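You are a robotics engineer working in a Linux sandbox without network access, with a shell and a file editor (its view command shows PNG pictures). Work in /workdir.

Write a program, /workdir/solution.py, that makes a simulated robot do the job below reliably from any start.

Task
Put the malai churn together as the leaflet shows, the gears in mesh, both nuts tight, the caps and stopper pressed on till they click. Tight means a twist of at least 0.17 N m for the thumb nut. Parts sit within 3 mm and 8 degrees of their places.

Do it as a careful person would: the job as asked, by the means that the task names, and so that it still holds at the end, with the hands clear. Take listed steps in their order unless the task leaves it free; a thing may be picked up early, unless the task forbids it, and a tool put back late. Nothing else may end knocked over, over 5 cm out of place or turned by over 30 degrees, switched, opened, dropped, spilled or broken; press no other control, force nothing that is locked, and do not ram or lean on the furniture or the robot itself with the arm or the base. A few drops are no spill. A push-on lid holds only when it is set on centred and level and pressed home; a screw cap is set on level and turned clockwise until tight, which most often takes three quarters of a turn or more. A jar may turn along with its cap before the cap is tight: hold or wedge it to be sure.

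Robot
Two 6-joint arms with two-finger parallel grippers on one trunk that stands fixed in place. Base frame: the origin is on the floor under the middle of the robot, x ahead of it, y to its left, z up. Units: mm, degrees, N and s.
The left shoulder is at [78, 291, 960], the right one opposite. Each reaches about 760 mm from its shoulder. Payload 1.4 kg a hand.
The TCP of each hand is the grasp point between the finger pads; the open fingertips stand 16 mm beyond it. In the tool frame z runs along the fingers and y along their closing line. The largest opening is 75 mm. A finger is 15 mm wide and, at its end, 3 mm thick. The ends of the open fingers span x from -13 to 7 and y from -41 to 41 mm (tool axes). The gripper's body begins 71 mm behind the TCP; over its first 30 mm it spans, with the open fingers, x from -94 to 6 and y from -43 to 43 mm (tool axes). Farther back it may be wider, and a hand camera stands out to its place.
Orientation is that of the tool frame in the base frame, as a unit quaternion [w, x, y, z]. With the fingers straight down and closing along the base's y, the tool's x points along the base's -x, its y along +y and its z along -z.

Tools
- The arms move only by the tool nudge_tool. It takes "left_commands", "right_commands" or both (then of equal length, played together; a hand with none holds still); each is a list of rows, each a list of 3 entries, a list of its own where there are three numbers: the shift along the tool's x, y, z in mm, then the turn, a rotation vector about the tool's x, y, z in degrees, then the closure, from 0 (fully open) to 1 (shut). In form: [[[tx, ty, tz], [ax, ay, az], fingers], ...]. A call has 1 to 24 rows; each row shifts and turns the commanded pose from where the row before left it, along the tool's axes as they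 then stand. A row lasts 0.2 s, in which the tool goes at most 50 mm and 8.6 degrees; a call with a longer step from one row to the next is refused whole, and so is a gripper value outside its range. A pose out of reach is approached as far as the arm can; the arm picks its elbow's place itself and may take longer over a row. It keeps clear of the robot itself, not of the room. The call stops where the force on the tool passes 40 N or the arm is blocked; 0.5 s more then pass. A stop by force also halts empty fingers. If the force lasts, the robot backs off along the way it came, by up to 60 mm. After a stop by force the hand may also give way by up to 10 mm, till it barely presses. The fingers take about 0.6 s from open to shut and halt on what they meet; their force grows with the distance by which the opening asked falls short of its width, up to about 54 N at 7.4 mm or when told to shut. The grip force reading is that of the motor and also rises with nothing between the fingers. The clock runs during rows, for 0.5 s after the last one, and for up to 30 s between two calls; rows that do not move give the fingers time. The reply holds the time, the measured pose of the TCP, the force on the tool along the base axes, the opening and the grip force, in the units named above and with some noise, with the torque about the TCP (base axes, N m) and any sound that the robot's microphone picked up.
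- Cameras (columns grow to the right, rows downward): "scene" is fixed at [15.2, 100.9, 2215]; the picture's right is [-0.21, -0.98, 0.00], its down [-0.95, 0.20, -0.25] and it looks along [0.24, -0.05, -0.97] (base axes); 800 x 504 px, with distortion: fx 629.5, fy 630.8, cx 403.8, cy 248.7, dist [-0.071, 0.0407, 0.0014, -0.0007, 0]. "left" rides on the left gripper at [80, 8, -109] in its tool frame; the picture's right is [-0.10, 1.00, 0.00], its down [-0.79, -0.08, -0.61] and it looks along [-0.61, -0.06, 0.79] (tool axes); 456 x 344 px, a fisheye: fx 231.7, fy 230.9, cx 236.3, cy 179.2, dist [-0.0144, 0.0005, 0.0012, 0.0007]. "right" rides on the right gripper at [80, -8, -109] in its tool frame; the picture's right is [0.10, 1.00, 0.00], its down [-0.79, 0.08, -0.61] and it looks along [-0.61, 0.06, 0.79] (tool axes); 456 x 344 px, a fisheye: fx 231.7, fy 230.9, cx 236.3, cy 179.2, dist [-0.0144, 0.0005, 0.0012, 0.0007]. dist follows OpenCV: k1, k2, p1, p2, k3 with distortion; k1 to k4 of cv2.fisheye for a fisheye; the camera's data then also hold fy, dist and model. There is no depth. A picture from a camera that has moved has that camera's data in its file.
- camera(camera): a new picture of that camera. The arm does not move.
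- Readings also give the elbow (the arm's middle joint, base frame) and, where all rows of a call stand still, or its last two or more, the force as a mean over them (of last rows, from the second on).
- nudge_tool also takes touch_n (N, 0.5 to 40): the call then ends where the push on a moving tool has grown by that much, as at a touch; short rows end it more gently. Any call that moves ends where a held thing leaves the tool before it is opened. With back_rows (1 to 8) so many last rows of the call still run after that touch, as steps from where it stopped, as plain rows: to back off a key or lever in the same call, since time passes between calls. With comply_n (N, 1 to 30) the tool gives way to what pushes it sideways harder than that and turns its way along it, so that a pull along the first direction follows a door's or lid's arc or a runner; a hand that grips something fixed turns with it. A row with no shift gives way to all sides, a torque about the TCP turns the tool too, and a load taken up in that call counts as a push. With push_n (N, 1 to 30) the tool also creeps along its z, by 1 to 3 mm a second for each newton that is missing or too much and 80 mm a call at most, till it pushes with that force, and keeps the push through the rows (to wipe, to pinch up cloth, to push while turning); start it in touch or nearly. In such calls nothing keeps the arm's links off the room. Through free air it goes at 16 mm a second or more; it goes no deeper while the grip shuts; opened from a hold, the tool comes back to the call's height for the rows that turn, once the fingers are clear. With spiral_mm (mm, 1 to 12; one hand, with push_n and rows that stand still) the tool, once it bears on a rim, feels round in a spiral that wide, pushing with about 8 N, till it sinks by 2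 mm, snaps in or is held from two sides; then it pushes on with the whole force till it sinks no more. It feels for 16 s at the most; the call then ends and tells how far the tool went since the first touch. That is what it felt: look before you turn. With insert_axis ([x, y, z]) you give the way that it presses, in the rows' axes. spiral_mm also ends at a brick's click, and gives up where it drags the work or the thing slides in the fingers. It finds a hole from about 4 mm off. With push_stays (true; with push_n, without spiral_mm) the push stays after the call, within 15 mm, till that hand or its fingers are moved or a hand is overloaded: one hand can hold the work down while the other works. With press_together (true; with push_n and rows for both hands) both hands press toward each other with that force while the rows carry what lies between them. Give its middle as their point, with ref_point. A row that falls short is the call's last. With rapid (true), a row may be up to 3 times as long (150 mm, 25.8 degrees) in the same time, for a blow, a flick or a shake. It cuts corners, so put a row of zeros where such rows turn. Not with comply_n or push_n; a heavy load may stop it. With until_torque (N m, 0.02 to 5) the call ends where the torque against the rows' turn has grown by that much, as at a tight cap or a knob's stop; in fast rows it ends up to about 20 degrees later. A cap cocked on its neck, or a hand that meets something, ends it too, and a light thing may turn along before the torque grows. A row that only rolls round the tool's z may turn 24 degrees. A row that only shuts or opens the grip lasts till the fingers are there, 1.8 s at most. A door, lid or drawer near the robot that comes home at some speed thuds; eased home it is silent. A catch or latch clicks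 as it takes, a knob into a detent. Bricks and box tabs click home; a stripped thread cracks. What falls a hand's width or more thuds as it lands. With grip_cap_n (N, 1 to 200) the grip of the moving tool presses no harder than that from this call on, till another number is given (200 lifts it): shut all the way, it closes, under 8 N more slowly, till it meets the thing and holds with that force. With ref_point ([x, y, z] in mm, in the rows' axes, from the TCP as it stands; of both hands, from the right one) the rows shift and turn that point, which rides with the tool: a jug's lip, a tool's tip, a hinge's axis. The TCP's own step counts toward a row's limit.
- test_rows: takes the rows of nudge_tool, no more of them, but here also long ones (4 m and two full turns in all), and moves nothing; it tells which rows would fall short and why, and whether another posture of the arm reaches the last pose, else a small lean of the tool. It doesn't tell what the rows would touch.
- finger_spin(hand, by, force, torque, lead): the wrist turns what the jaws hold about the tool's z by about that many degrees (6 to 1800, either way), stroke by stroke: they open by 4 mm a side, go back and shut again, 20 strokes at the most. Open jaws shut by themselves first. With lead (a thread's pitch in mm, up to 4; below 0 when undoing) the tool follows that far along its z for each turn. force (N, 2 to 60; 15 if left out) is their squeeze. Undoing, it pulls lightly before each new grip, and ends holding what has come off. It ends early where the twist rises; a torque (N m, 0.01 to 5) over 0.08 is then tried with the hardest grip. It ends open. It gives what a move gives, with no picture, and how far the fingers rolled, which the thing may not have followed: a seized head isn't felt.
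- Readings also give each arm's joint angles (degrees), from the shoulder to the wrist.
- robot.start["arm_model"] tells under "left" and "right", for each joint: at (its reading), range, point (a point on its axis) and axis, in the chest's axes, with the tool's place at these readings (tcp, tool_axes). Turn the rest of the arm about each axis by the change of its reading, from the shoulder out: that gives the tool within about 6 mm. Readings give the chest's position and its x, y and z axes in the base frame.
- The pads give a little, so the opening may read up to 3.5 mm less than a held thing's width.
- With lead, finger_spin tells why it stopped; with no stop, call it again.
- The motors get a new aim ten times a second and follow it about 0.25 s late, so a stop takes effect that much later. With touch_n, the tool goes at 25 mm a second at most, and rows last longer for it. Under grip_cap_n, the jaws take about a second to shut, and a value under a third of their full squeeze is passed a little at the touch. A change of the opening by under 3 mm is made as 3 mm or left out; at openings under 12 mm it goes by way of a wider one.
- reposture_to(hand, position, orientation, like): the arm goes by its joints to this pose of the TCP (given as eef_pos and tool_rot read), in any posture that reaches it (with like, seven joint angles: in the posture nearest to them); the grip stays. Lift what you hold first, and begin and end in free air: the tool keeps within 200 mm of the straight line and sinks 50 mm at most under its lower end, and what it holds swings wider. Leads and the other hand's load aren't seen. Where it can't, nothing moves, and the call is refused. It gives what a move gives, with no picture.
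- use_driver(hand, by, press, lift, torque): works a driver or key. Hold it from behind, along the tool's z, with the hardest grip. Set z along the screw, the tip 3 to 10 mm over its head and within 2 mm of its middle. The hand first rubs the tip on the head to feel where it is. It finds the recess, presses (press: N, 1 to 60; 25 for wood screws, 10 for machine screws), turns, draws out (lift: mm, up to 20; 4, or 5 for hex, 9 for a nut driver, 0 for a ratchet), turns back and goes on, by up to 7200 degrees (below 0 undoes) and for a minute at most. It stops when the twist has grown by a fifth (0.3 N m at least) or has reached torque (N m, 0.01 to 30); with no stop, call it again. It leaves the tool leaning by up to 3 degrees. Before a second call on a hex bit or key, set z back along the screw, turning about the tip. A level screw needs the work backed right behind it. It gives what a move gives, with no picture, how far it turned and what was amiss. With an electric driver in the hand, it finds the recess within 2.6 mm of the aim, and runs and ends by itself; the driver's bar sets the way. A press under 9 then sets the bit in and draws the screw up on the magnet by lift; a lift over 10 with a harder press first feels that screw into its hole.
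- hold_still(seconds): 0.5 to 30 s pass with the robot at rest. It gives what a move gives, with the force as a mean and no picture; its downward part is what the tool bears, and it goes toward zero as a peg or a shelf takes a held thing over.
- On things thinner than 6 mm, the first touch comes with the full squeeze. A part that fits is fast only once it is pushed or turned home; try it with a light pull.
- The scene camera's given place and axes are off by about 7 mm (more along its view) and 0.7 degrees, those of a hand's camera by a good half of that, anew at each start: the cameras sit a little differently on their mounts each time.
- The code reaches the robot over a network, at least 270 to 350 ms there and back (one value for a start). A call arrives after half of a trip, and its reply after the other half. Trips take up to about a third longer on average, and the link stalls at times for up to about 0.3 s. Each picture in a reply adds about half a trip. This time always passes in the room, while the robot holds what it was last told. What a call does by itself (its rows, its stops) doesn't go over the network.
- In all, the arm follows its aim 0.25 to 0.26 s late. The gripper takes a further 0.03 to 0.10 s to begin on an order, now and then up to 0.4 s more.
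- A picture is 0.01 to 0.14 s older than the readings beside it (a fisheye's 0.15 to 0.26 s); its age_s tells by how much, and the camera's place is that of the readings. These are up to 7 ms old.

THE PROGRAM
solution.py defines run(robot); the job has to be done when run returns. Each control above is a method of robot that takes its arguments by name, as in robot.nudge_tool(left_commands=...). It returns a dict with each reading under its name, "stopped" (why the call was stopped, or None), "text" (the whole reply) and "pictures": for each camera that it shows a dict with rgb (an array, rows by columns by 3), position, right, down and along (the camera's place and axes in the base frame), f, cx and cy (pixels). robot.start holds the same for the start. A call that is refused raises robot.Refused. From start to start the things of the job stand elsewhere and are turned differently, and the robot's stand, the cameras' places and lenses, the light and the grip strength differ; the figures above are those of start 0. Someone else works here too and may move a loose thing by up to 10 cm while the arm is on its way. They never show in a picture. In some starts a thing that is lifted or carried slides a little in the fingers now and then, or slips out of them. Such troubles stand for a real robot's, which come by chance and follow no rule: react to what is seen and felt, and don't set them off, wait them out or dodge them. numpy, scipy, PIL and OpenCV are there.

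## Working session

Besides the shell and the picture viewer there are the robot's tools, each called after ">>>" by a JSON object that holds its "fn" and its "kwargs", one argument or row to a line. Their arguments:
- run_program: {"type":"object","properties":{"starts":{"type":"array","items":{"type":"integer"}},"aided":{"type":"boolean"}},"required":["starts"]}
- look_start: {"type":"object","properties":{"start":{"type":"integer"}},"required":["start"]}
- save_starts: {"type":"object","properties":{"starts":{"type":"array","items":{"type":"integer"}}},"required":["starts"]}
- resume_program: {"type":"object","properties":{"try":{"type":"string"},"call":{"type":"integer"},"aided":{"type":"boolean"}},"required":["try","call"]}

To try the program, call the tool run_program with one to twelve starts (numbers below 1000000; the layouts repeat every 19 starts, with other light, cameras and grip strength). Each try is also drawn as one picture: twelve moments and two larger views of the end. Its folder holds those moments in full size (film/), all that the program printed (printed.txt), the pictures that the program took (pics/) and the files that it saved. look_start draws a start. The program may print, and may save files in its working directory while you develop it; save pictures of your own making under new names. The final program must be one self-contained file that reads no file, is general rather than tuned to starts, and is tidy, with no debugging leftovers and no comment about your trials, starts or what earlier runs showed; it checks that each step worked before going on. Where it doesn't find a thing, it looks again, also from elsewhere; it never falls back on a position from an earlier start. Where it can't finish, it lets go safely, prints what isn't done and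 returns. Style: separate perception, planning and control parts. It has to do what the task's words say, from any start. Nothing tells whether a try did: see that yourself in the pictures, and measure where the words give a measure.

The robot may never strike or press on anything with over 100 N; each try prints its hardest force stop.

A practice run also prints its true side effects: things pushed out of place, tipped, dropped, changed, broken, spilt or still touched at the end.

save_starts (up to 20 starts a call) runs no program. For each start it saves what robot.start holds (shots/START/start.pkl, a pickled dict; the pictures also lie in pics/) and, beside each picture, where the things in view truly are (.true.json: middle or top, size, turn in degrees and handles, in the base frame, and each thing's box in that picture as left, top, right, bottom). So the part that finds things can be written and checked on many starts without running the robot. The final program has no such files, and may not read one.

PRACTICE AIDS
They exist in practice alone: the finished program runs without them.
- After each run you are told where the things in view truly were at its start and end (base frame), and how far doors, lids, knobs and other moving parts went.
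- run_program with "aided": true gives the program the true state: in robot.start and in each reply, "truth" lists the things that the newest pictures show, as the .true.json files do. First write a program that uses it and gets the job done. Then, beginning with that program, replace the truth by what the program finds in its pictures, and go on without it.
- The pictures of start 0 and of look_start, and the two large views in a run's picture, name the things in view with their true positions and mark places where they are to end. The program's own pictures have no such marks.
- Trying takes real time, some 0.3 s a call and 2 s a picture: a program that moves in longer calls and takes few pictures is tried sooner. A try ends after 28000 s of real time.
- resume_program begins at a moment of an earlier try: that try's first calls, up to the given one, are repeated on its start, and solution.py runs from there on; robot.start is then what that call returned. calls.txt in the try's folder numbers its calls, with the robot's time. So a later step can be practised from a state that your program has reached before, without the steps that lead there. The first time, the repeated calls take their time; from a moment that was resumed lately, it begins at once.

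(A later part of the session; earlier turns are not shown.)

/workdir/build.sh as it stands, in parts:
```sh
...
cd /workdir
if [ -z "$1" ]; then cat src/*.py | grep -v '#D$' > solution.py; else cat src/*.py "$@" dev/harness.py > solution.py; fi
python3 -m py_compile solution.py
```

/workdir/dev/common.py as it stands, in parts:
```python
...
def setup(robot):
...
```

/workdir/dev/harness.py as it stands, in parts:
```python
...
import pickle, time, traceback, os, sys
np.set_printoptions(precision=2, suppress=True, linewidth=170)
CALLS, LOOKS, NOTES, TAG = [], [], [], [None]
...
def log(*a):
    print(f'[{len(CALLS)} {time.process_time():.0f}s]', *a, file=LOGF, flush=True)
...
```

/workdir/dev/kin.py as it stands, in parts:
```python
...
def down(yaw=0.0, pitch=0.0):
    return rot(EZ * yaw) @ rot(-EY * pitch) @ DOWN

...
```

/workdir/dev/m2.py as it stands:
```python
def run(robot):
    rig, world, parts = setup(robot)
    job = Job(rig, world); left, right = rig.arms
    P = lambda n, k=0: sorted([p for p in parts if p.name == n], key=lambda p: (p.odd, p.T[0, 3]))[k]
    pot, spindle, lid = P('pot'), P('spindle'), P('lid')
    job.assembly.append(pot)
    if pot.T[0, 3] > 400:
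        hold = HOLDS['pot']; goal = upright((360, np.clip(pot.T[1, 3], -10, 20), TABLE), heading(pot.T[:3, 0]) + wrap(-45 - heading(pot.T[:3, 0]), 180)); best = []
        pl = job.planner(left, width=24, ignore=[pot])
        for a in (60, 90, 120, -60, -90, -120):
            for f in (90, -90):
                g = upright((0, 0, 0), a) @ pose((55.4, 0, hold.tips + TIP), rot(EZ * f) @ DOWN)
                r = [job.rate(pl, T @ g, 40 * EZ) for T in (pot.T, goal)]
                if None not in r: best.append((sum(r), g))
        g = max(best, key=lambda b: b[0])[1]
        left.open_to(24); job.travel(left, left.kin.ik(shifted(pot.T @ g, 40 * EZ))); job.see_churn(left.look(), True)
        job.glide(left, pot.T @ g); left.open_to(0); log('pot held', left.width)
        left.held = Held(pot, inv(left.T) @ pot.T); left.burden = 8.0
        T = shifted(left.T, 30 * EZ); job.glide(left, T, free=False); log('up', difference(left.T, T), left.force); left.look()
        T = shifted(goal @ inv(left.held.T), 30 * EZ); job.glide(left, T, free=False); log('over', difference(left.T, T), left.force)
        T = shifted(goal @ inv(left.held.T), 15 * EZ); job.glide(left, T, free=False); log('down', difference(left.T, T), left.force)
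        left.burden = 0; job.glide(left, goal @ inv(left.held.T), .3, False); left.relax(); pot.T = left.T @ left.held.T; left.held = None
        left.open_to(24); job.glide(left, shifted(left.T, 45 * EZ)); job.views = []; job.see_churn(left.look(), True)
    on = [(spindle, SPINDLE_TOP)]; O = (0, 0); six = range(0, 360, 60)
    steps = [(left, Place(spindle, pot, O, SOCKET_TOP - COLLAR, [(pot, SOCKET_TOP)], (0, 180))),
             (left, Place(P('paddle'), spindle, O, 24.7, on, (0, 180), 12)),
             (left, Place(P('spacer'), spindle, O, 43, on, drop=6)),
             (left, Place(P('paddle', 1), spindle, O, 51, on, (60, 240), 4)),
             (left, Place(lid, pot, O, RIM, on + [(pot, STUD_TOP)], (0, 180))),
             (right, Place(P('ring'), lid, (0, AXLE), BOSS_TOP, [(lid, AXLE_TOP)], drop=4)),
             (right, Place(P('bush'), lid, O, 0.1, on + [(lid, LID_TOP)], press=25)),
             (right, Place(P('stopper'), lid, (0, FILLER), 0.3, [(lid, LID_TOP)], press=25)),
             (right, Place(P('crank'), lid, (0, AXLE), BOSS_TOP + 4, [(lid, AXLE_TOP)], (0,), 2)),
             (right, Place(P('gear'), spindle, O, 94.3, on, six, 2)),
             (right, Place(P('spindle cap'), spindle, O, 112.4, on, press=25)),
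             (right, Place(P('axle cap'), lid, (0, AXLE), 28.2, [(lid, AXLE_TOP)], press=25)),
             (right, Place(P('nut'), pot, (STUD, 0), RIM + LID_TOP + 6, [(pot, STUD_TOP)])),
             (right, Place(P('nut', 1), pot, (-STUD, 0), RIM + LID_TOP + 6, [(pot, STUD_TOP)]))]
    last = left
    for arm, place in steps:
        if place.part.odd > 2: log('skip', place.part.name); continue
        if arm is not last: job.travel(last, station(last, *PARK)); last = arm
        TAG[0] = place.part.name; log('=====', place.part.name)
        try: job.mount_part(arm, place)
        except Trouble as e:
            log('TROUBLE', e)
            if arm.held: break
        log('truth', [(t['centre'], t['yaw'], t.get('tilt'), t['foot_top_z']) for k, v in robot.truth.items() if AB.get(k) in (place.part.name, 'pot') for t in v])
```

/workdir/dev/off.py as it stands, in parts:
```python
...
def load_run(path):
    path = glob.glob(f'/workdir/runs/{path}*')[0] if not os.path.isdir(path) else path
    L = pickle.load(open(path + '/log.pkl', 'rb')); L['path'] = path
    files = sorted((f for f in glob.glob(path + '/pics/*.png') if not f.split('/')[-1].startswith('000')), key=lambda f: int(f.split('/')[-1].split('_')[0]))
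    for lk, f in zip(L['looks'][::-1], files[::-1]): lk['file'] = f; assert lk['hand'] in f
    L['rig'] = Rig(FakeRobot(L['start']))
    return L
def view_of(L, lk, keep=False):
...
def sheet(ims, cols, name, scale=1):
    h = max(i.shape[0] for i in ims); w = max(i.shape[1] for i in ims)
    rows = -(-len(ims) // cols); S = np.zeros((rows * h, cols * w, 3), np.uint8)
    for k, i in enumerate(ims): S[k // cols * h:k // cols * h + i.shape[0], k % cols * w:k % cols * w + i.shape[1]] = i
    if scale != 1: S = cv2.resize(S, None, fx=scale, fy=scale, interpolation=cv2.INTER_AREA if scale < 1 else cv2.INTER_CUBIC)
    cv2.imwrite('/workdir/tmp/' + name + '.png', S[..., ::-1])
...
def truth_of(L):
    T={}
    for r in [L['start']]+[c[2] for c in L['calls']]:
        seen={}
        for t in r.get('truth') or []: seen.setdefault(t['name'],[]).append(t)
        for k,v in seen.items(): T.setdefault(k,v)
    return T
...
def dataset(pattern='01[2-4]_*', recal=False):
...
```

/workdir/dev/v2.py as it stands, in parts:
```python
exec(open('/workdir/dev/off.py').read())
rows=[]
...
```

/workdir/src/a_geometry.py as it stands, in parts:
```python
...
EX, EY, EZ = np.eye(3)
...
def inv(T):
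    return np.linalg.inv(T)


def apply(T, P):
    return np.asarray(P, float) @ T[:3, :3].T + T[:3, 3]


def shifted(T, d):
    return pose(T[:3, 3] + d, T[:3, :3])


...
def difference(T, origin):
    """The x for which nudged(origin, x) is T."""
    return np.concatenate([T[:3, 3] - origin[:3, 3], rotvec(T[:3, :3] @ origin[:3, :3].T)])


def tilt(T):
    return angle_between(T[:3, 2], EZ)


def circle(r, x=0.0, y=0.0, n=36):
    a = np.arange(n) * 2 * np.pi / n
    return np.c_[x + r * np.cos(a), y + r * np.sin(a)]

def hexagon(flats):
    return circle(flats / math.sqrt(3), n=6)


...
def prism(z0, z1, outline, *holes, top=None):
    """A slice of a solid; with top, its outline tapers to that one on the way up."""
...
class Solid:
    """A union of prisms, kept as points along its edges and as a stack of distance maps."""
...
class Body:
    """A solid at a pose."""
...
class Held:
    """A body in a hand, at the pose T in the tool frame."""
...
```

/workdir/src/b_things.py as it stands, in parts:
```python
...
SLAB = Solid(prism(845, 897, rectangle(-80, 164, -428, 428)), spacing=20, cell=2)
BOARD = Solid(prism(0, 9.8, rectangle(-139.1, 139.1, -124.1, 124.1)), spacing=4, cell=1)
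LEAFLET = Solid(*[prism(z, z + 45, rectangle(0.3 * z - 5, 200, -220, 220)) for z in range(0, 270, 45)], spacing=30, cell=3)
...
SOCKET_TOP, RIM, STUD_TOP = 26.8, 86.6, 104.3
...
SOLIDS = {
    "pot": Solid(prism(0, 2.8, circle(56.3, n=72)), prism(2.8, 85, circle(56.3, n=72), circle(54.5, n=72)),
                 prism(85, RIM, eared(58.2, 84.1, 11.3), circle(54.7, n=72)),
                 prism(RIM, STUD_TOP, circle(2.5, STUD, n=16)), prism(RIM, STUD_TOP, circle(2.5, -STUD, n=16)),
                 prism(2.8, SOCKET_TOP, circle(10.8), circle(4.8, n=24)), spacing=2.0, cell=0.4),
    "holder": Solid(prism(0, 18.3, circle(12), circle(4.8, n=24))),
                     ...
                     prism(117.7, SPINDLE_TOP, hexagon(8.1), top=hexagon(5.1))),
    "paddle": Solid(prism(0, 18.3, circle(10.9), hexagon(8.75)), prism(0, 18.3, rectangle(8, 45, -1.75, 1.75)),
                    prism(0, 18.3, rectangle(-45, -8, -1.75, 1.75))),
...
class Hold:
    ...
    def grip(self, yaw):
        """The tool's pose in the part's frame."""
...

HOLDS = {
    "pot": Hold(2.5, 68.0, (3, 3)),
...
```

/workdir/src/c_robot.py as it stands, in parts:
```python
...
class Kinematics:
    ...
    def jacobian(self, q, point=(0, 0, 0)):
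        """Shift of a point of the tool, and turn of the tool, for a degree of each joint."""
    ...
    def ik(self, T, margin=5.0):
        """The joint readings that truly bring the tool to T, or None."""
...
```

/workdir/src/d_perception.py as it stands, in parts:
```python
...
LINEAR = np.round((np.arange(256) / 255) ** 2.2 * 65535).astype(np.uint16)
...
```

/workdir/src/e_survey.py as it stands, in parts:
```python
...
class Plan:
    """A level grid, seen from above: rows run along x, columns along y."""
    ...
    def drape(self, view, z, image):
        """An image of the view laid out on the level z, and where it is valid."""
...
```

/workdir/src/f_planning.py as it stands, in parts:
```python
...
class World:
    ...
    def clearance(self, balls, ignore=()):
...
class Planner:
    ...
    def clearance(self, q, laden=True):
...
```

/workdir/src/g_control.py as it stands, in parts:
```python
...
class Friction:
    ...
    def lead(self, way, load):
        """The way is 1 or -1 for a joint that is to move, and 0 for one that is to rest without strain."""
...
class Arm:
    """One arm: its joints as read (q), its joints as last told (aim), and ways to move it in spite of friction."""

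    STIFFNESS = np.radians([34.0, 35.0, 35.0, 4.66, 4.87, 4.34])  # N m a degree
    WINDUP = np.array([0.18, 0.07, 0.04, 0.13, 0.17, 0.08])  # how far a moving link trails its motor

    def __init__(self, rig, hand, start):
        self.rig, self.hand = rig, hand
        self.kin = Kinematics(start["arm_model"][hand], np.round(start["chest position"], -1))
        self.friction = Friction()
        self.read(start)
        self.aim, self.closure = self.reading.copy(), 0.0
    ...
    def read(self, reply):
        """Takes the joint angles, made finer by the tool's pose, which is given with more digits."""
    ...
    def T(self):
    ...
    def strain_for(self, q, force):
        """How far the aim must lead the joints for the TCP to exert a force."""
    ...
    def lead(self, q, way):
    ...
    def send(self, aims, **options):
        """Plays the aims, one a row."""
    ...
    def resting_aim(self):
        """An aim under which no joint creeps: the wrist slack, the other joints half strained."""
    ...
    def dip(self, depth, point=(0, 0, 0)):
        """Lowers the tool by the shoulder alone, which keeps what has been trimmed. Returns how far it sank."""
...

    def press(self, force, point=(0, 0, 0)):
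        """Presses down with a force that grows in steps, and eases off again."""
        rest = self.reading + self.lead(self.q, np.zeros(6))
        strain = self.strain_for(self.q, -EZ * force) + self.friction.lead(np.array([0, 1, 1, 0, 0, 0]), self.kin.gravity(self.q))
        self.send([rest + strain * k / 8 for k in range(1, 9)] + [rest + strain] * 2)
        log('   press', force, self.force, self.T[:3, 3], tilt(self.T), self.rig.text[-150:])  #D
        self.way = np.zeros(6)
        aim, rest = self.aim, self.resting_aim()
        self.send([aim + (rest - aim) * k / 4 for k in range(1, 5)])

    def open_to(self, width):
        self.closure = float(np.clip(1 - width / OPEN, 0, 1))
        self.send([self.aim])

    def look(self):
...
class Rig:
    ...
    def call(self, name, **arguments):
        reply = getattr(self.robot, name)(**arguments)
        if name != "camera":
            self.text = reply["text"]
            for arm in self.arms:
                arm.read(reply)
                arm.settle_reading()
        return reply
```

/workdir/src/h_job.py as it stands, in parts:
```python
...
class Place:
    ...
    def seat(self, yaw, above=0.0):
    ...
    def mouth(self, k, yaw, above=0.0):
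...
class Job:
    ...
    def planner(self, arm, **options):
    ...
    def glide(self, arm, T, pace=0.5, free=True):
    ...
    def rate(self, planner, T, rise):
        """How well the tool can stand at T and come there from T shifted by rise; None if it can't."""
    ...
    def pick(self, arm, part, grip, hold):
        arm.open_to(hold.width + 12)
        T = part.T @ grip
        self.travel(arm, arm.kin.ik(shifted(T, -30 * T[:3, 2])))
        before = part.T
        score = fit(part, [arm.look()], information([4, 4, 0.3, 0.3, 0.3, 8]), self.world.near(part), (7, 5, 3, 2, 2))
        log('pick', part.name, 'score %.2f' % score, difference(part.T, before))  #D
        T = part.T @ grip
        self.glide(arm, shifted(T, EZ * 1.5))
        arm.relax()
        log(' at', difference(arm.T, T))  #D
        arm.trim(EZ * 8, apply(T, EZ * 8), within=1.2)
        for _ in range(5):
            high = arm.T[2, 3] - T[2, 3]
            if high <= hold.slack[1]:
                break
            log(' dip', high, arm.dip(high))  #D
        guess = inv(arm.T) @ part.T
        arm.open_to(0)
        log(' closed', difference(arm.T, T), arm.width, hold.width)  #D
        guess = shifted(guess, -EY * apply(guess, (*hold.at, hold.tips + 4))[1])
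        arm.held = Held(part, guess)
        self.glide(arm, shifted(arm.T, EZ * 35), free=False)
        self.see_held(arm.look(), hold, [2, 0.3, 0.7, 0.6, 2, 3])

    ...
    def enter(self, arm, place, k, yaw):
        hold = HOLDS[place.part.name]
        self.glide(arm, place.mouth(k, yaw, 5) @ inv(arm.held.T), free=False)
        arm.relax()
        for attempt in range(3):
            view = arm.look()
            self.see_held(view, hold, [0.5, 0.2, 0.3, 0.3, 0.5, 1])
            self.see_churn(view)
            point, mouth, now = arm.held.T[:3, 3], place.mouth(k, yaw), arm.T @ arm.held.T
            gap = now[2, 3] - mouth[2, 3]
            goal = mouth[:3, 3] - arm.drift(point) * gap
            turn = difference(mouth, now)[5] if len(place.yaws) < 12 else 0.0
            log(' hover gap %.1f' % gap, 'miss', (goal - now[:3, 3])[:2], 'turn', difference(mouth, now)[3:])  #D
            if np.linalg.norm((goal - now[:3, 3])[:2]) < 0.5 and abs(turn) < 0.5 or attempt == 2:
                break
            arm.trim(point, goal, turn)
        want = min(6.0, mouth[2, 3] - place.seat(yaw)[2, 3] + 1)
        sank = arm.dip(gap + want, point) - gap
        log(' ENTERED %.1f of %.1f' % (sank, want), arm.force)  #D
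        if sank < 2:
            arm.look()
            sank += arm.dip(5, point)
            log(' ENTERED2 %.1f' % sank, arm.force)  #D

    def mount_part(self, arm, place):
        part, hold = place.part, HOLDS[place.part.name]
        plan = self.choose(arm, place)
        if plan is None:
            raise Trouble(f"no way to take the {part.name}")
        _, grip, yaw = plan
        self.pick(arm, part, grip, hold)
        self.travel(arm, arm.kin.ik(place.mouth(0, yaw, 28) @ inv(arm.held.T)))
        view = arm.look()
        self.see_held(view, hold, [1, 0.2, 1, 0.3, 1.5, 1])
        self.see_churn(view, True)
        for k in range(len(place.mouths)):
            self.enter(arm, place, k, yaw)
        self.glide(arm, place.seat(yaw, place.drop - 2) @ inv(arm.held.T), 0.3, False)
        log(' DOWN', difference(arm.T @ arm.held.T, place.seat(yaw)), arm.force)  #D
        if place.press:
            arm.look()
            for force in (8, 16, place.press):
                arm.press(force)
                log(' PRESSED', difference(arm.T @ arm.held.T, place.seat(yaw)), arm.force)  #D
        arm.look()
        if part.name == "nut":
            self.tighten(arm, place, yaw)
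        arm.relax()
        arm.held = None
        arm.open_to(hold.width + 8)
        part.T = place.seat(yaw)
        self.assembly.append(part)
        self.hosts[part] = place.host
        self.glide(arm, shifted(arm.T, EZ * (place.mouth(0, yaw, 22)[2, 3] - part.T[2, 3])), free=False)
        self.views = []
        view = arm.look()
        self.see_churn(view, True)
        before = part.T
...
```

```bash
cd /workdir && cat > dev/ck.py <<'E'
# ---- checkpoints ----
import pickle, zlib, io
def _named():
    d = {('S', k): v for k, v in SOLIDS.items()}; d.update({('S', 'SLAB'): SLAB, ('S', 'BOARD'): BOARD, ('S', 'LEAFLET'): LEAFLET})
    d.update({('H', k): v for k, v in HOLDS.items()})
    d.update({('C', k): v for k, v in globals().items() if isinstance(v, type) and v.__module__ == Body.__module__})
    return d
def _new(c): return c.__new__(c)
def save_ck(obj, path):
    ids = {id(v): k for k, v in _named().items()}; ids[id(_new)] = ('F', '_new')
    class P(pickle.Pickler):
        def persistent_id(s, o):
            if type(o).__name__ in ('Logged', 'FakeRobot'): return ('R', 0)
            return ids.get(id(o))
        def reducer_override(s, o):
            if id(type(o)) in ids and not isinstance(o, (type, Exception)):
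                st = dict(o.__dict__)
                if isinstance(o, View): st.pop('light', None); st.pop('tints', None); st.pop('colours', None)
                return _new, (type(o),), st
            return NotImplemented
    f = io.BytesIO(); P(f).dump(obj); open(path, 'wb').write(zlib.compress(f.getvalue(), 1))
def load_ck(path, robot=None):
    d = _named(); d[('R', 0)] = robot; made = []
    def new(c): o = c.__new__(c); made.append(o); return o
    d[('F', '_new')] = new
    class U(pickle.Unpickler):
        def persistent_load(s, k): return d[tuple(k)]
    obj = U(io.BytesIO(zlib.decompress(open(path, 'rb').read()))).load()
    for o in made:
        if isinstance(o, View): o.light = cv2.GaussianBlur(LINEAR[o.rgb], (0, 0), 0.6); o.tints = {}
    return obj
E
python3 - <<'E'
p='/workdir/build.sh'; s=open(p).read()
s=s.replace('"$@" dev/harness.py','dev/ck.py "$@" dev/harness.py'); open(p,'w').write(s)
p='/workdir/dev/off.py'; s=open(p).read()
s=s.replace("np.set_printoptions","exec(open('/workdir/dev/ck.py').read())\nnp.set_printoptions",1); open(p,'w').write(s)
p='/workdir/src/b_things.py'; s=open(p).read()
s=s.replace('''def hexagon''','''def hexagon''')
s=s.replace('''"paddle": Solid(prism(0, 18.3, circle(10.9), hexagon(8.75))''','''"paddle": Solid(prism(0, 18.3, circle(10.9), hexagon(8.75)[::-1, ::-1])''')
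s=s.replace('''HOLDS = {''','''WEIGHTS = {"pot": 11.0, "spindle": 0.5, "lid": 0.8, "crank": 0.4}  # N; the other parts weigh next to nothing
HOLDS = {''')
open(p,'w').write(s)
p='/workdir/src/g_control.py'; s=open(p).read()
s=s.replace("[34.0, 35.0, 35.0, 4.66, 4.87, 4.34]","[80.0, 80.0, 80.0, 4.7, 4.7, 4.4]")
old=s[s.index("    def press(self"):s.index("    def open_to")]
s=s.replace(old,'''    def press(self, force):
        """Presses down with a force that grows slowly, and eases off again. Tells whether something clicked."""
        rest = self.reading + self.lead(self.q, np.zeros(6))
        pressing = self.reading + self.lead(self.q, np.array([0, 1, 1, 0, 0, 0])) + self.strain_for(self.q, -EZ * force)
        heard = self.send([rest + (pressing - rest) * min(k / 8, 1) for k in range(1, 10)])["text"].partition("heard:")[2]
        log('   press', force, self.force, self.T[:3, 3], 180 - tilt(self.T), self.width, heard)  #D
        self.way = np.zeros(6)
        aim, rest = self.aim, self.resting_aim()
        self.send([aim + (rest - aim) * k / 4 for k in range(1, 5)])
        return "snap" in heard or "click" in heard

    def wiggle(self, point, radius, twist):
        """Stirs a point of the tool round by the wrist and twists the tool to and fro, while the arm bears down."""
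        J, rest = self.kin.jacobian(self.q, point)[[0, 1, 5], 3:], self.aim
        aims = []
        for a in np.radians(np.arange(0, 630, 45)):
            steps = np.linalg.solve(J, [radius * math.cos(a), radius * math.sin(a), twist * math.sin(a * 4 / 7)])
            aims.append(rest + [0, 0, 0, *(steps + 1.1 * np.tanh(steps / 0.15))])
        self.send(aims + [rest])

''')
s=s.replace('''            self.text = reply["text"]
''','''            if "heard" in reply["text"] or reply["stopped"]: log('   !!', reply["stopped"], reply["text"].partition("heard:")[2])  #D
''')
open(p,'w').write(s)
p='/workdir/src/h_job.py'; s=open(p).read()
old=s[s.index("        want = min(6.0"):s.index("    def mount_part")]
s=s.replace(old,'''        depth = lambda: mouth[2, 3] - apply(arm.T, point)[2]
        full = mouth[2, 3] - place.seat(yaw)[2, 3]
        enough = min(5.0, full - 2.0)
        for more in (2, 4, 7, 10):
            arm.dip(enough + more - depth(), point)
            log(' dip to %.1f of %.1f' % (depth(), enough), arm.force)  #D
            if depth() >= enough:
                return
        arm.look()  #D
        for radius, twist in ((1.0, 6), (2.0, 14)):
            arm.wiggle(point, radius, twist)
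            log(' wiggled to %.1f of %.1f' % (depth(), enough), arm.force)  #D
            if depth() >= enough:
                return

    def lower(self, arm, T):
        """Goes down to T in stages, so that the force stays low if the part sticks."""
        for _ in range(8):
            above = arm.T[2, 3] - T[2, 3]
            self.glide(arm, shifted(T, EZ * max(0.0, above - 24)), 0.3, False)
            sank = above - (arm.T[2, 3] - T[2, 3])
            log(' lower', above, sank, arm.force)  #D
            if above <= 24 or sank < 12:
                break

''')
s=s.replace("        self.glide(arm, place.seat(yaw, place.drop - 2) @ inv(arm.held.T), 0.3, False)\n","        self.lower(arm, place.seat(yaw, place.drop - 2) @ inv(arm.held.T))\n")
s=s.replace("""            for force in (8, 16, place.press):
                arm.press(force)
                log(' PRESSED', difference(arm.T @ arm.held.T, place.seat(yaw)), arm.force)  #D
""","""            for force in (8, 14, 20, 26):
                clicked = arm.press(force)
                log(' PRESSED', difference(arm.T @ arm.held.T, place.seat(yaw)), arm.force)  #D
                if clicked:
                    break
""")
s=s.replace("        arm.held = Held(part, guess)\n","        arm.held, arm.burden = Held(part, guess), WEIGHTS.get(part.name, 0.0)\n")
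s=s.replace("        arm.held = None\n        arm.open_to(hold.width + 8)","        arm.held, arm.burden = None, 0.0\n        arm.open_to(hold.width + 8)")
open(p,'w').write(s)
p='/workdir/dev/m2.py'; s=open(p).read()
s=s.replace("left.burden = 8.0","left.burden = 11.0")
s=s.replace("[(pot, SOCKET_TOP)], (0, 180))","[(pot, SOCKET_TOP)], (30, 210))").replace("24.7, on, (0, 180), 12)","24.7, on, (-30, 150), 12)").replace("51, on, (60, 240), 4)","51, on, (30, 210), 4)")
s=s.replace("log('TROUBLE', e)","log('TROUBLE', e); save_ck((job, arm, place), f'ck_{len(CALLS)}t.pkl')")
s=s.replace("        TAG[0] = place.part.name;","        save_ck((job, steps), f'ck_{len(CALLS)}.pkl'); TAG[0] = place.part.name;")
s=s.replace("    rig, world, parts = setup(robot)\n","    try: print(os.listdir('/workdir/dev')[:2], os.getcwd())\n    except Exception as e: print(e)\n    rig, world, parts = setup(robot)\n")
open(p,'w').write(s)
E
./build.sh dev/common.py dev/m2.py && echo ok
```

```text
ok
```

>>> {"fn": "run_program", "kwargs": {
  "starts": [4],
  "aided": true
}}

```text
start 4: the program ran to its end; ended at 419 s after 256 calls; force stops 0; side effects: ch nut1 is still touched; picture: runs/016_start4/film.png
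truly, at the start (base frame, mm): churn pot middle [396.0, 43.0, 792.0], turned -43.0 degrees; churn spindle middle [337.0, 266.0, 810.0], turned -90.0 degrees; churn paddle middle [262.0, 431.0, 751.0], turned 116.0 degrees; churn paddle middle [347.0, 431.0, 759.0], turned 88.0 degrees; paddle spacer middle [422.0, 455.0, 754.0], turned 98.0 degrees; churn lid middle [494.0, 337.0, 769.0], turned -90.0 degrees; brass bush middle [405.0, -334.0, 757.0], turned 164.0 degrees; small gear middle [410.0, -198.0, 759.0], turned 94.0 degrees; thrust ring middle [474.0, -279.0, 752.0], turned 29.0 degrees; crank gear middle [549.0, -227.0, 771.0], turned -113.0 degrees; axle cap middle [263.0, -317.0, 747.0], turned -82.0 degrees; spindle cap middle [382.0, -257.0, 757.0], turned -89.0 degrees; filler stopper middle [322.0, -334.0, 758.0], turned -152.0 degrees; thumb nut middle [313.0, -215.0, 757.0], turned 119.0 degrees; thumb nut middle [419.0, -291.0, 757.0], turned -160.0 degrees; gear board middle [422.0, -244.0, 745.0], turned -89.0 degrees
truly, at the end (base frame, mm): churn pot middle [397.0, 42.0, 792.0], turned -42.0 degrees; churn spindle middle [397.0, 42.0, 806.0], turned 134.0 degrees; churn paddle middle [262.0, 431.0, 751.0], turned 116.0 degrees; churn paddle middle [397.0, 42.0, 779.0], turned -46.0 degrees; paddle spacer middle [397.0, 42.0, 792.0], turned -42.0 degrees; churn lid middle [494.0, 337.0, 769.0], turned -90.0 degrees; brass bush middle [405.0, -334.0, 757.0], turned 164.0 degrees; small gear middle [410.0, -198.0, 759.0], turned 94.0 degrees; thrust ring middle [474.0, -279.0, 752.0], turned 29.0 degrees; crank gear middle [549.0, -227.0, 771.0], turned -113.0 degrees; axle cap middle [263.0, -317.0, 747.0], turned -82.0 degrees; spindle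 cap middle [397.0, 42.0, 865.0], turned -165.0 degrees; filler stopper middle [322.0, -334.0, 758.0], turned -152.0 degrees; thumb nut middle [451.0, -7.0, 844.0], turned 39.0 degrees; thumb nut middle [346.0, 95.0, 851.0], turned 15.0 degrees; paddle board middle [426.0, 337.0, 754.0], turned -90.0 degrees
['common.py', 't1.py'] /workdir/runs/016_start4
```

```bash
cd /workdir && ls runs/016_start4/*.pkl | tr '\n' ' '; grep -v "trim\|  pot 0\|  held\|spindle 0\.\|truth\|pick \| at \[\|closed" runs/016_start4/log.txt | cut -c1-400 | sed -n '4,200p' | grep -v "^[a-z]*_\|^chest\|joints allow"
```

```text
runs/016_start4/ck_113.pkl runs/016_start4/ck_142.pkl runs/016_start4/ck_142t.pkl runs/016_start4/ck_143.pkl runs/016_start4/ck_143t.pkl runs/016_start4/ck_173.pkl runs/016_start4/ck_173t.pkl runs/016_start4/ck_209.pkl runs/016_start4/ck_256t.pkl runs/016_start4/ck_50.pkl runs/016_start4/ck_78.pkl runs/016_start4/log.pkl [50 3s] ===== spindle
[65 3s]  hover gap 4.7 miss [ 2.63 -3.  ] turn [-0.15 -0.   -0.33]
[67 3s]  hover gap 4.8 miss [-0.01 -0.95] turn [-0.07  0.33 -0.03]
[71 3s]  hover gap 4.9 miss [-0.36 -0.18] turn [-0.2   0.37  0.24]
[72 3s]  dip to 6.2 of 5.0 [-3.7  3.5  0.8]
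[73 3s]  lower 16.325587259240592 13.34367037870345 [ 5.3 -6.7  0.2]
[73 3s]  DOWN [-0.72  1.15  0.98  0.13  0.17  0.17] [ 5.3 -6.7  0.2]
[78 3s] ===== paddle
[94 4s]  hover gap 5.1 miss [ 2.41 -1.27] turn [ 0.33 -0.14 -0.62]
[96 4s]  hover gap 4.9 miss [ 0.75 -0.4 ] turn [ 0.53 -0.03 -0.25]
[102 4s]  hover gap 5.2 miss [-0.51  1.06] turn [ 0.2  -0.48 -0.23]
[103 4s]  dip to 3.3 of 5.0 [-1.   0.4  1.7]
[104 4s]  dip to 8.6 of 5.0 [-3.1  2.7  0.7]
[105 4s]  lower 77.17308940279372 25.0948214242203 [ 8.2 -5.7  0.1]
[106 4s]  lower 52.07826797857342 24.046833274698656 [ 1.3 -0.6  2.4]
[107 4s]  lower 28.031434703874766 24.634352841327654 [0.2 0.  3.2]
[108 4s]  lower 3.397081862547111 3.934941628963429 [-1.  -0.6  2.5]
[108 4s]  DOWN [ 0.22  0.53  9.47 -0.2  -0.02  0.21] [-1.  -0.6  2.5]
[113 4s] PLACED paddle 0.76 [ 0.12 -0.1   1.86  0.1  -0.05 -0.04]
[113 4s] ===== spacer
[129 5s]  hover gap 2.3 miss [ 0.82 -3.14] turn [ 0.31 -0.61  1.5 ]
[133 5s]  hover gap 1.9 miss [-0.3  -0.28] turn [ 1.3  -0.74  4.75]
[134 5s]  dip to 6.8 of 5.0 [-1.5  2.4  1.8]
[135 5s]  lower 66.72821974951103 23.848307049777645 [0.9 0.5 2.6]
[136 5s]  lower 42.87991269973338 24.483972894293743 [-0.6  0.   2.6]
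[137 5s]  lower 18.39593980543964 17.983995960143147 [ 0.5 -0.5  4.3]
[137 5s]  DOWN [-0.32 -0.7   4.41 -0.22  0.01  0.06] [ 0.5 -0.5  4.3]
[142 5s] PLACED spacer 0.59 [-0.   -0.09  1.61 -0.01  0.02  0.31]
[142 5s] skip paddle
[142 5s] ===== lid
[142 5s] TROUBLE no way to take the lid
[143 5s] ===== ring
[143 5s] TROUBLE no way to take the ring
[143 5s] ===== bush
[143 5s] TROUBLE no way to take the bush
[143 5s] ===== stopper
[143 5s] TROUBLE no way to take the stopper
[143 5s] ===== crank
[143 5s] TROUBLE no way to take the crank
[143 5s] ===== gear
[143 5s] TROUBLE no way to take the gear
[143 5s] ===== spindle cap
[157 6s]  hover gap 3.7 miss [0.86 1.54] turn [ 0.36 -0.01 -1.16]
[160 6s]  hover gap 4.1 miss [-0.3  0.1] turn [ 0.22  0.38 -1.51]
[161 6s]  dip to 2.4 of 5.0 [-0.9  0.2  3.2]
[162 6s]  dip to 6.1 of 5.0 [-5.  -2.9  2.1]
[163 6s]  lower 3.953761171349015 0.9170313799809264 [8.9 6.9 1.6]
[163 6s]  DOWN [ 0.22 -0.69  1.04  0.05 -0.24  0.15] [8.9 6.9 1.6]
[165 6s]    press 8 [ 2.4  2.3 11.9] [393.6   44.03 879.38] 1.5301333778704418 15.0 
[166 6s]  PRESSED [ 0.23 -0.45  1.46  0.15 -0.3   0.07] [0.6 0.4 2.6]
[167 6s]    !! None  snap
[167 6s]    press 14 [-0.2 -0.3 17.1] [394.31  42.67 879.09] 1.0866654477128463 15.0  snap
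[168 6s]  PRESSED [ 1.52 -1.67 -0.01 -0.39 -0.77  0.09] [2.1 1.2 2.8]
[173 6s] PLACED spindle cap 0.67 [ 0.05 -0.2  -0.06  0.05  0.08  0.5 ]
[173 6s] ===== axle cap
[173 6s] TROUBLE no way to take the axle cap
[173 6s] ===== nut
[188 6s]  hover gap 2.3 miss [1.79 1.68] turn [-0.18 -0.32 -0.21]
[192 6s]  hover gap 3.5 miss [ 0.66 -0.11] turn [-0.39  0.66 -0.36]
[196 7s]  hover gap 3.3 miss [0.01 0.03] turn [-0.14  1.02 -0.46]
[197 7s]  dip to 0.3 of 3.4 [-1.7 -0.5  2.4]
[198 7s]  dip to 1.5 of 3.4 [ 0.2 -0.1  3.2]
[199 7s]  dip to 3.9 of 3.4 [-4.4 -2.2  3.1]
[200 7s]  lower 3.4421692709811396 -0.014527454579251753 [-0.1 -0.4  3.2]
[200 7s]  DOWN [ 0.49 -0.73  1.46 -0.13 -0.49  0.3 ] [-0.1 -0.4  3.2]
[202 7s]    !! the wrist has no room to roll 
[202 7s]  SPIN the wrist has no room to roll , -0.15]
fingers rolled: 0.0
strokes: 0
stopped: the wrist has no room to roll
[204 7s]    !! the wrist has no room to roll 
[204 7s]  SPIN the wrist has no room to roll 0.27, 0.13]
fingers rolled: 0.0
strokes: 0
stopped: the wrist has no room to roll
[209 7s] PLACED nut 0.18 [0.46 0.16 2.23 0.04 0.08 0.13]
[209 7s] ===== nut
[233 7s]  hover gap 3.9 miss [-6.   -7.34] turn [-1.17  1.07  0.25]
[241 7s]  hover gap 17.9 miss [ 5.18 -4.64] turn [-0.28 -2.26  0.74]
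[249 8s]  hover gap 24.9 miss [1.18 0.12] turn [ 1.16 -0.95  0.6 ]
[250 8s]  dip to -0.8 of 3.4 [-7.4 -9.6  5. ]
[251 8s]  dip to -0.9 of 3.4 [-3.1 -3.6  7.8]
[252 8s]  dip to -0.8 of 3.4 [-4.1 -5.6  8.1]
[253 8s]  dip to -0.9 of 3.4 [-4.5 -4.4  8.6]
[255 8s]  wiggled to -0.8 of 3.4 [-5.9 -7.4  7.6]
[256 8s] TROUBLE the right arm fell short: out of reach
```

```bash
cd /workdir && sed -n '/209 7s. ===== nut/,$p' runs/016_start4/log.txt | grep -v trim | cut -c1-200 | head -24; cat > dev/v2.py <<'E'
exec(open('/workdir/dev/off.py').read())
L=load_run('016_start4'); ims=[]
for lk in L['looks']:
    if lk['call'] in (196,201,209,230,233,241):
        v=view_of(L,lk); print(lk['call'],lk['tag'],lk['q'])
        ims.append(v.rgb)
sheet(ims,3,'v1',.9)
print(L['calls'][201][2]['text'][-900:])
job,arm,place=load_ck(L['path']+'/ck_142t.pkl')
part,hold=place.part,HOLDS['lid']
for name,pl,P in (('pick',job.planner(arm,width=22,ignore=[part]),[part.T]),('place',job.planner(arm,width=18,ignore=[part]),[place.seat(y) for y in place.yaws])):
    for T0 in P:
        for turn in (0,180):
            T=T0@hold.grip(turn); q=arm.kin.ik(T); print(name,turn,T[:3,3],q,None if q is None else pl.clearance(q,False), job.rate(pl,T,30*EZ))
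print(place.mouth(0,0,30)[:3,3]-place.seat(0)[:3,3])
E
python3 dev/v2.py
```

```text
[209 7s] ===== nut
[213 7s] pick nut score 0.45 [ 0.58  0.56  0.08  0.01 -0.03  0.06]
[215 7s]  at [-2.06  1.24 -4.98  0.02  0.51 -0.7 ]
[223 7s]  closed [-2.46  4.07 -4.66  0.03  0.55 -1.68] 22.8 25.1
[225 7s]  held 0.38 [ 0.78 -0.01  0.13  0.03 -0.06  0.05] now [-1.68  0.06 16.22] [-0.43 -0.64  0.  ]
[230 7s]  held 0.40 [-0.04  0.    0.06  0.04  0.04  0.  ] now [-1.72  0.06 16.28] [-0.4 -0.6  0. ]
[230 7s]  pot 0.62 [-1.36 -0.36 -0.29  0.15  0.76 -0.08] [395.31  41.61 738.92]
[230 7s]  spindle 0.32 [  -0.31   -0.06    6.3    -0.84   -0.01 -143.7 ] top [  0.96   0.37 126.79]
[233 7s]  held 0.46 [ 0.08  0.06 -0.02  0.04 -0.03  0.01] now [-1.64  0.12 16.26] [-0.36 -0.63  0.  ]
[233 7s]  pot 0.31 [ 0.12 -0.7   0.17  0.46  0.13 -0.66] [395.42  40.91 739.09]
[233 7s]  spindle 0.34 [  -0.39   -0.09    6.3    -1.3    -0.16 -143.37] top [  1.5    0.81 126.78]
[233 7s]  hover gap 3.9 miss [-6.   -7.34] turn [-1.17  1.07  0.25]
[241 7s]  held 0.43 [-0.07 -0.01  0.02  0.01  0.02  0.01] now [-1.71  0.11 16.29] [-0.35 -0.61  0.  ]
[241 7s]  pot 0.61 [ 1.02 -0.36  0.55 -0.07  0.12  0.24] [396.44  40.55 739.64]
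[241 7s]  spindle 0.40 [  -0.51   -0.07    6.3    -1.26   -0.26 -142.99] top [  1.27   0.96 126.78]
[241 7s]  hover gap 17.9 miss [ 5.18 -4.64] turn [-0.28 -2.26  0.74]
[249 7s]  held 0.45 [-0.02 -0.01  0.04  0.01  0.01  0.  ] now [-1.73  0.1  16.33] [-0.33 -0.6   0.  ]
[249 7s]  pot 0.61 [ 0.01 -0.47 -0.32  0.29  0.14 -0.37] [396.46  40.09 739.31]
[249 8s]  spindle 0.37 [  -0.42   -0.1     6.3    -1.12   -0.49 -142.83] top [  1.03   1.22 126.78]
[249 8s]  hover gap 24.9 miss [1.18 0.12] turn [ 1.16 -0.95  0.6 ]
[250 8s]  dip to -0.8 of 3.4 [-7.4 -9.6  5. ]
[251 8s]  dip to -0.9 of 3.4 [-3.1 -3.6  7.8]
[252 8s]  dip to -0.8 of 3.4 [-4.1 -5.6  8.1]
[253 8s]  dip to -0.9 of 3.4 [-4.5 -4.4  8.6]
196 nut [ 31.8   54.29  51.37  76.58  90.37 104.06]
201 nut [ 31.7   54.99  51.7   76.14  90.33 104.11]
209 nut [ 31.25  55.7   46.75  79.1   89.58 104.85]
230 nut [  58.36   50.88   55.52   75.05   91.03 -107.47]
233 nut [  58.19   50.95   58.08   71.19   91.09 -107.39]
241 nut [  58.07   52.95   50.54   79.39   88.65 -107.31]
clock: 334.6
left_eef_pos: [253.9, 338.9, 998.0]
left_tool_rot: [-0.023, -0.106, 0.994, 0.023]
left_ft_force: [1.8, 0.1, -0.2]
left_mean force: [1.72, 0.31, -0.15]
left_wrist_torque: [0.05, -0.05, -0.04]
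left_width: 27.5
left_finger_force: 0.1
left_joint angles: [-9.6, -4.3, 0.0, 105.2, 81.7, 92.8, 2.6]
left_elbow: [60.1, 300.0, 1223.1]
right_eef_pos: [453.6, -8.9, 856.9]
right_tool_rot: [-0.011, 0.597, 0.802, -0.023]
right_ft_force: [-5.4, -3.2, 2.8]
right_mean force: [-4.31, -2.64, 3.02]
right_wrist_torque: [-0.13, -0.04, 0.04]
right_width: 22.8
right_finger_force: 18.4
right_joint angles: [31.4, 55.2, 0.0, 51.6, 76.2, 89.8, 104.7]
right_elbow: [262.1, -176.0, 1111.0]
chest position: [-0.0, -0.1, 959.8]
chest axes: [[1.0, 0.0, 0.0001], [0.0, 1.0, 0.0], [-0.0001, 0.0, 1.0]]
fingers rolled: 0.0
strokes: 0
stopped: the wrist has no room to roll
pick 0 [537.53 336.92 781.4 ] [  1.46  58.92  62.78  60.32  91.83 -87.22] -36.0 None
pick 180 [537.53 336.92 781.4 ] [-8.86 60.72 59.32 61.98 92.11 82.46] -21.45722996104258 None
place 0 [425.08  74.13 856.99] [32.96 51.32 59.01 70.75 91.58 -8.44] 14.540457298266727 7.960683484193116
place 180 [425.08  74.13 856.99] None None None
place 0 [365.62   8.99 856.61] None None None
place 180 [365.62   8.99 856.61] [43.6  49.07 62.92 69.   91.48  2.2 ] 14.54154149722471 8.501153986519116
[-0.2  -1.3  70.19]
```

View /workdir/tmp/v1.png

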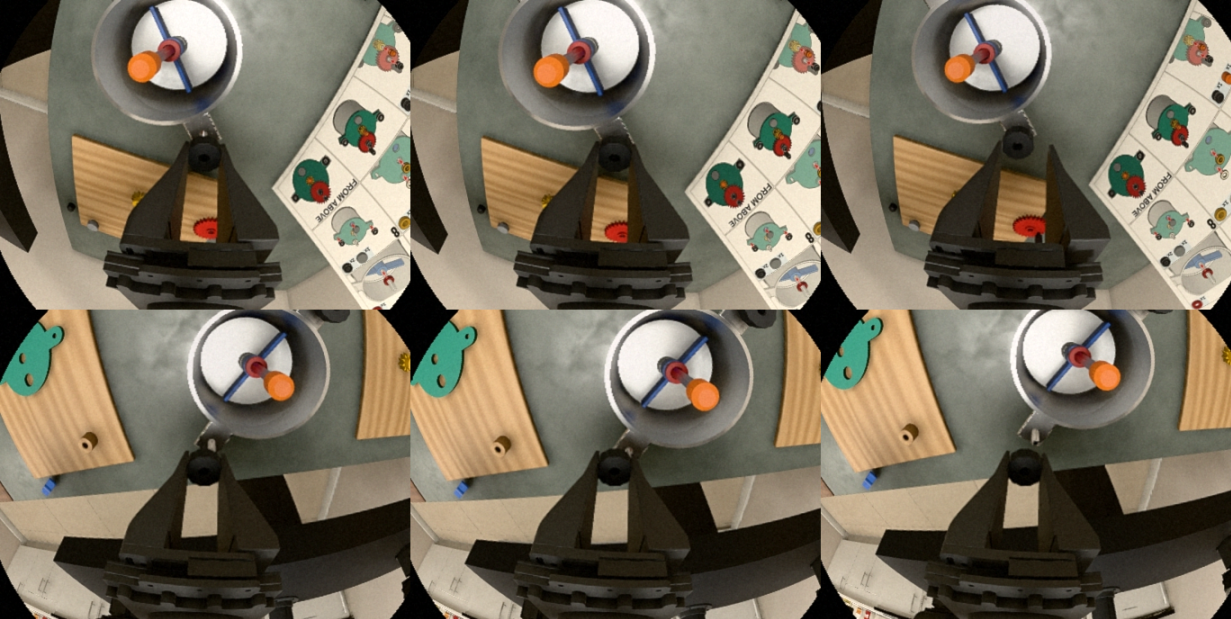

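```bash
cd /workdir && cat > dev/v1.py <<'E'
exec(open('/workdir/dev/off.py').read())
D=dataset(); ims=[]
P=Plan((60,-760),(900,760),3.0)
for L in D[1:12:2]:
    vs=[v for v in L['views'] if v.tag=='survey']
    st=[];
    for v in vs:
        im,ok=P.drape(v,742,v.rgb); im[~ok]=np.nan; st.append(im)
    m=np.nan_to_num(np.nanmedian(st,0)).astype(np.uint8)
    ims.append(m[::-1,::-1]); T=truth_of(L); print(L['n'],[(t['centre'],t['size'],t['yaw']) for t in T.get('churn leaflet',[])])
sheet(ims,2,'v1')
E
python3 dev/v1.py 2>&1 | grep -v Warn
```

```text
  m=np.nan_to_num(np.nanmedian(st,0)).astype(np.uint8)
1 [([750.0, -30.0, 873.0], [420.0, 193.0, 265.0], -88.0)]
4 [([690.0, 115.0, 873.0], [420.0, 193.0, 265.0], -88.0)]
11 [([844.0, -2.0, 873.0], [420.0, 193.0, 265.0], -102.0)]
5 [([741.0, 2.0, 873.0], [420.0, 193.0, 265.0], -85.0)]
7 [([725.0, -52.0, 873.0], [420.0, 193.0, 265.0], -83.0)]
9 []
```

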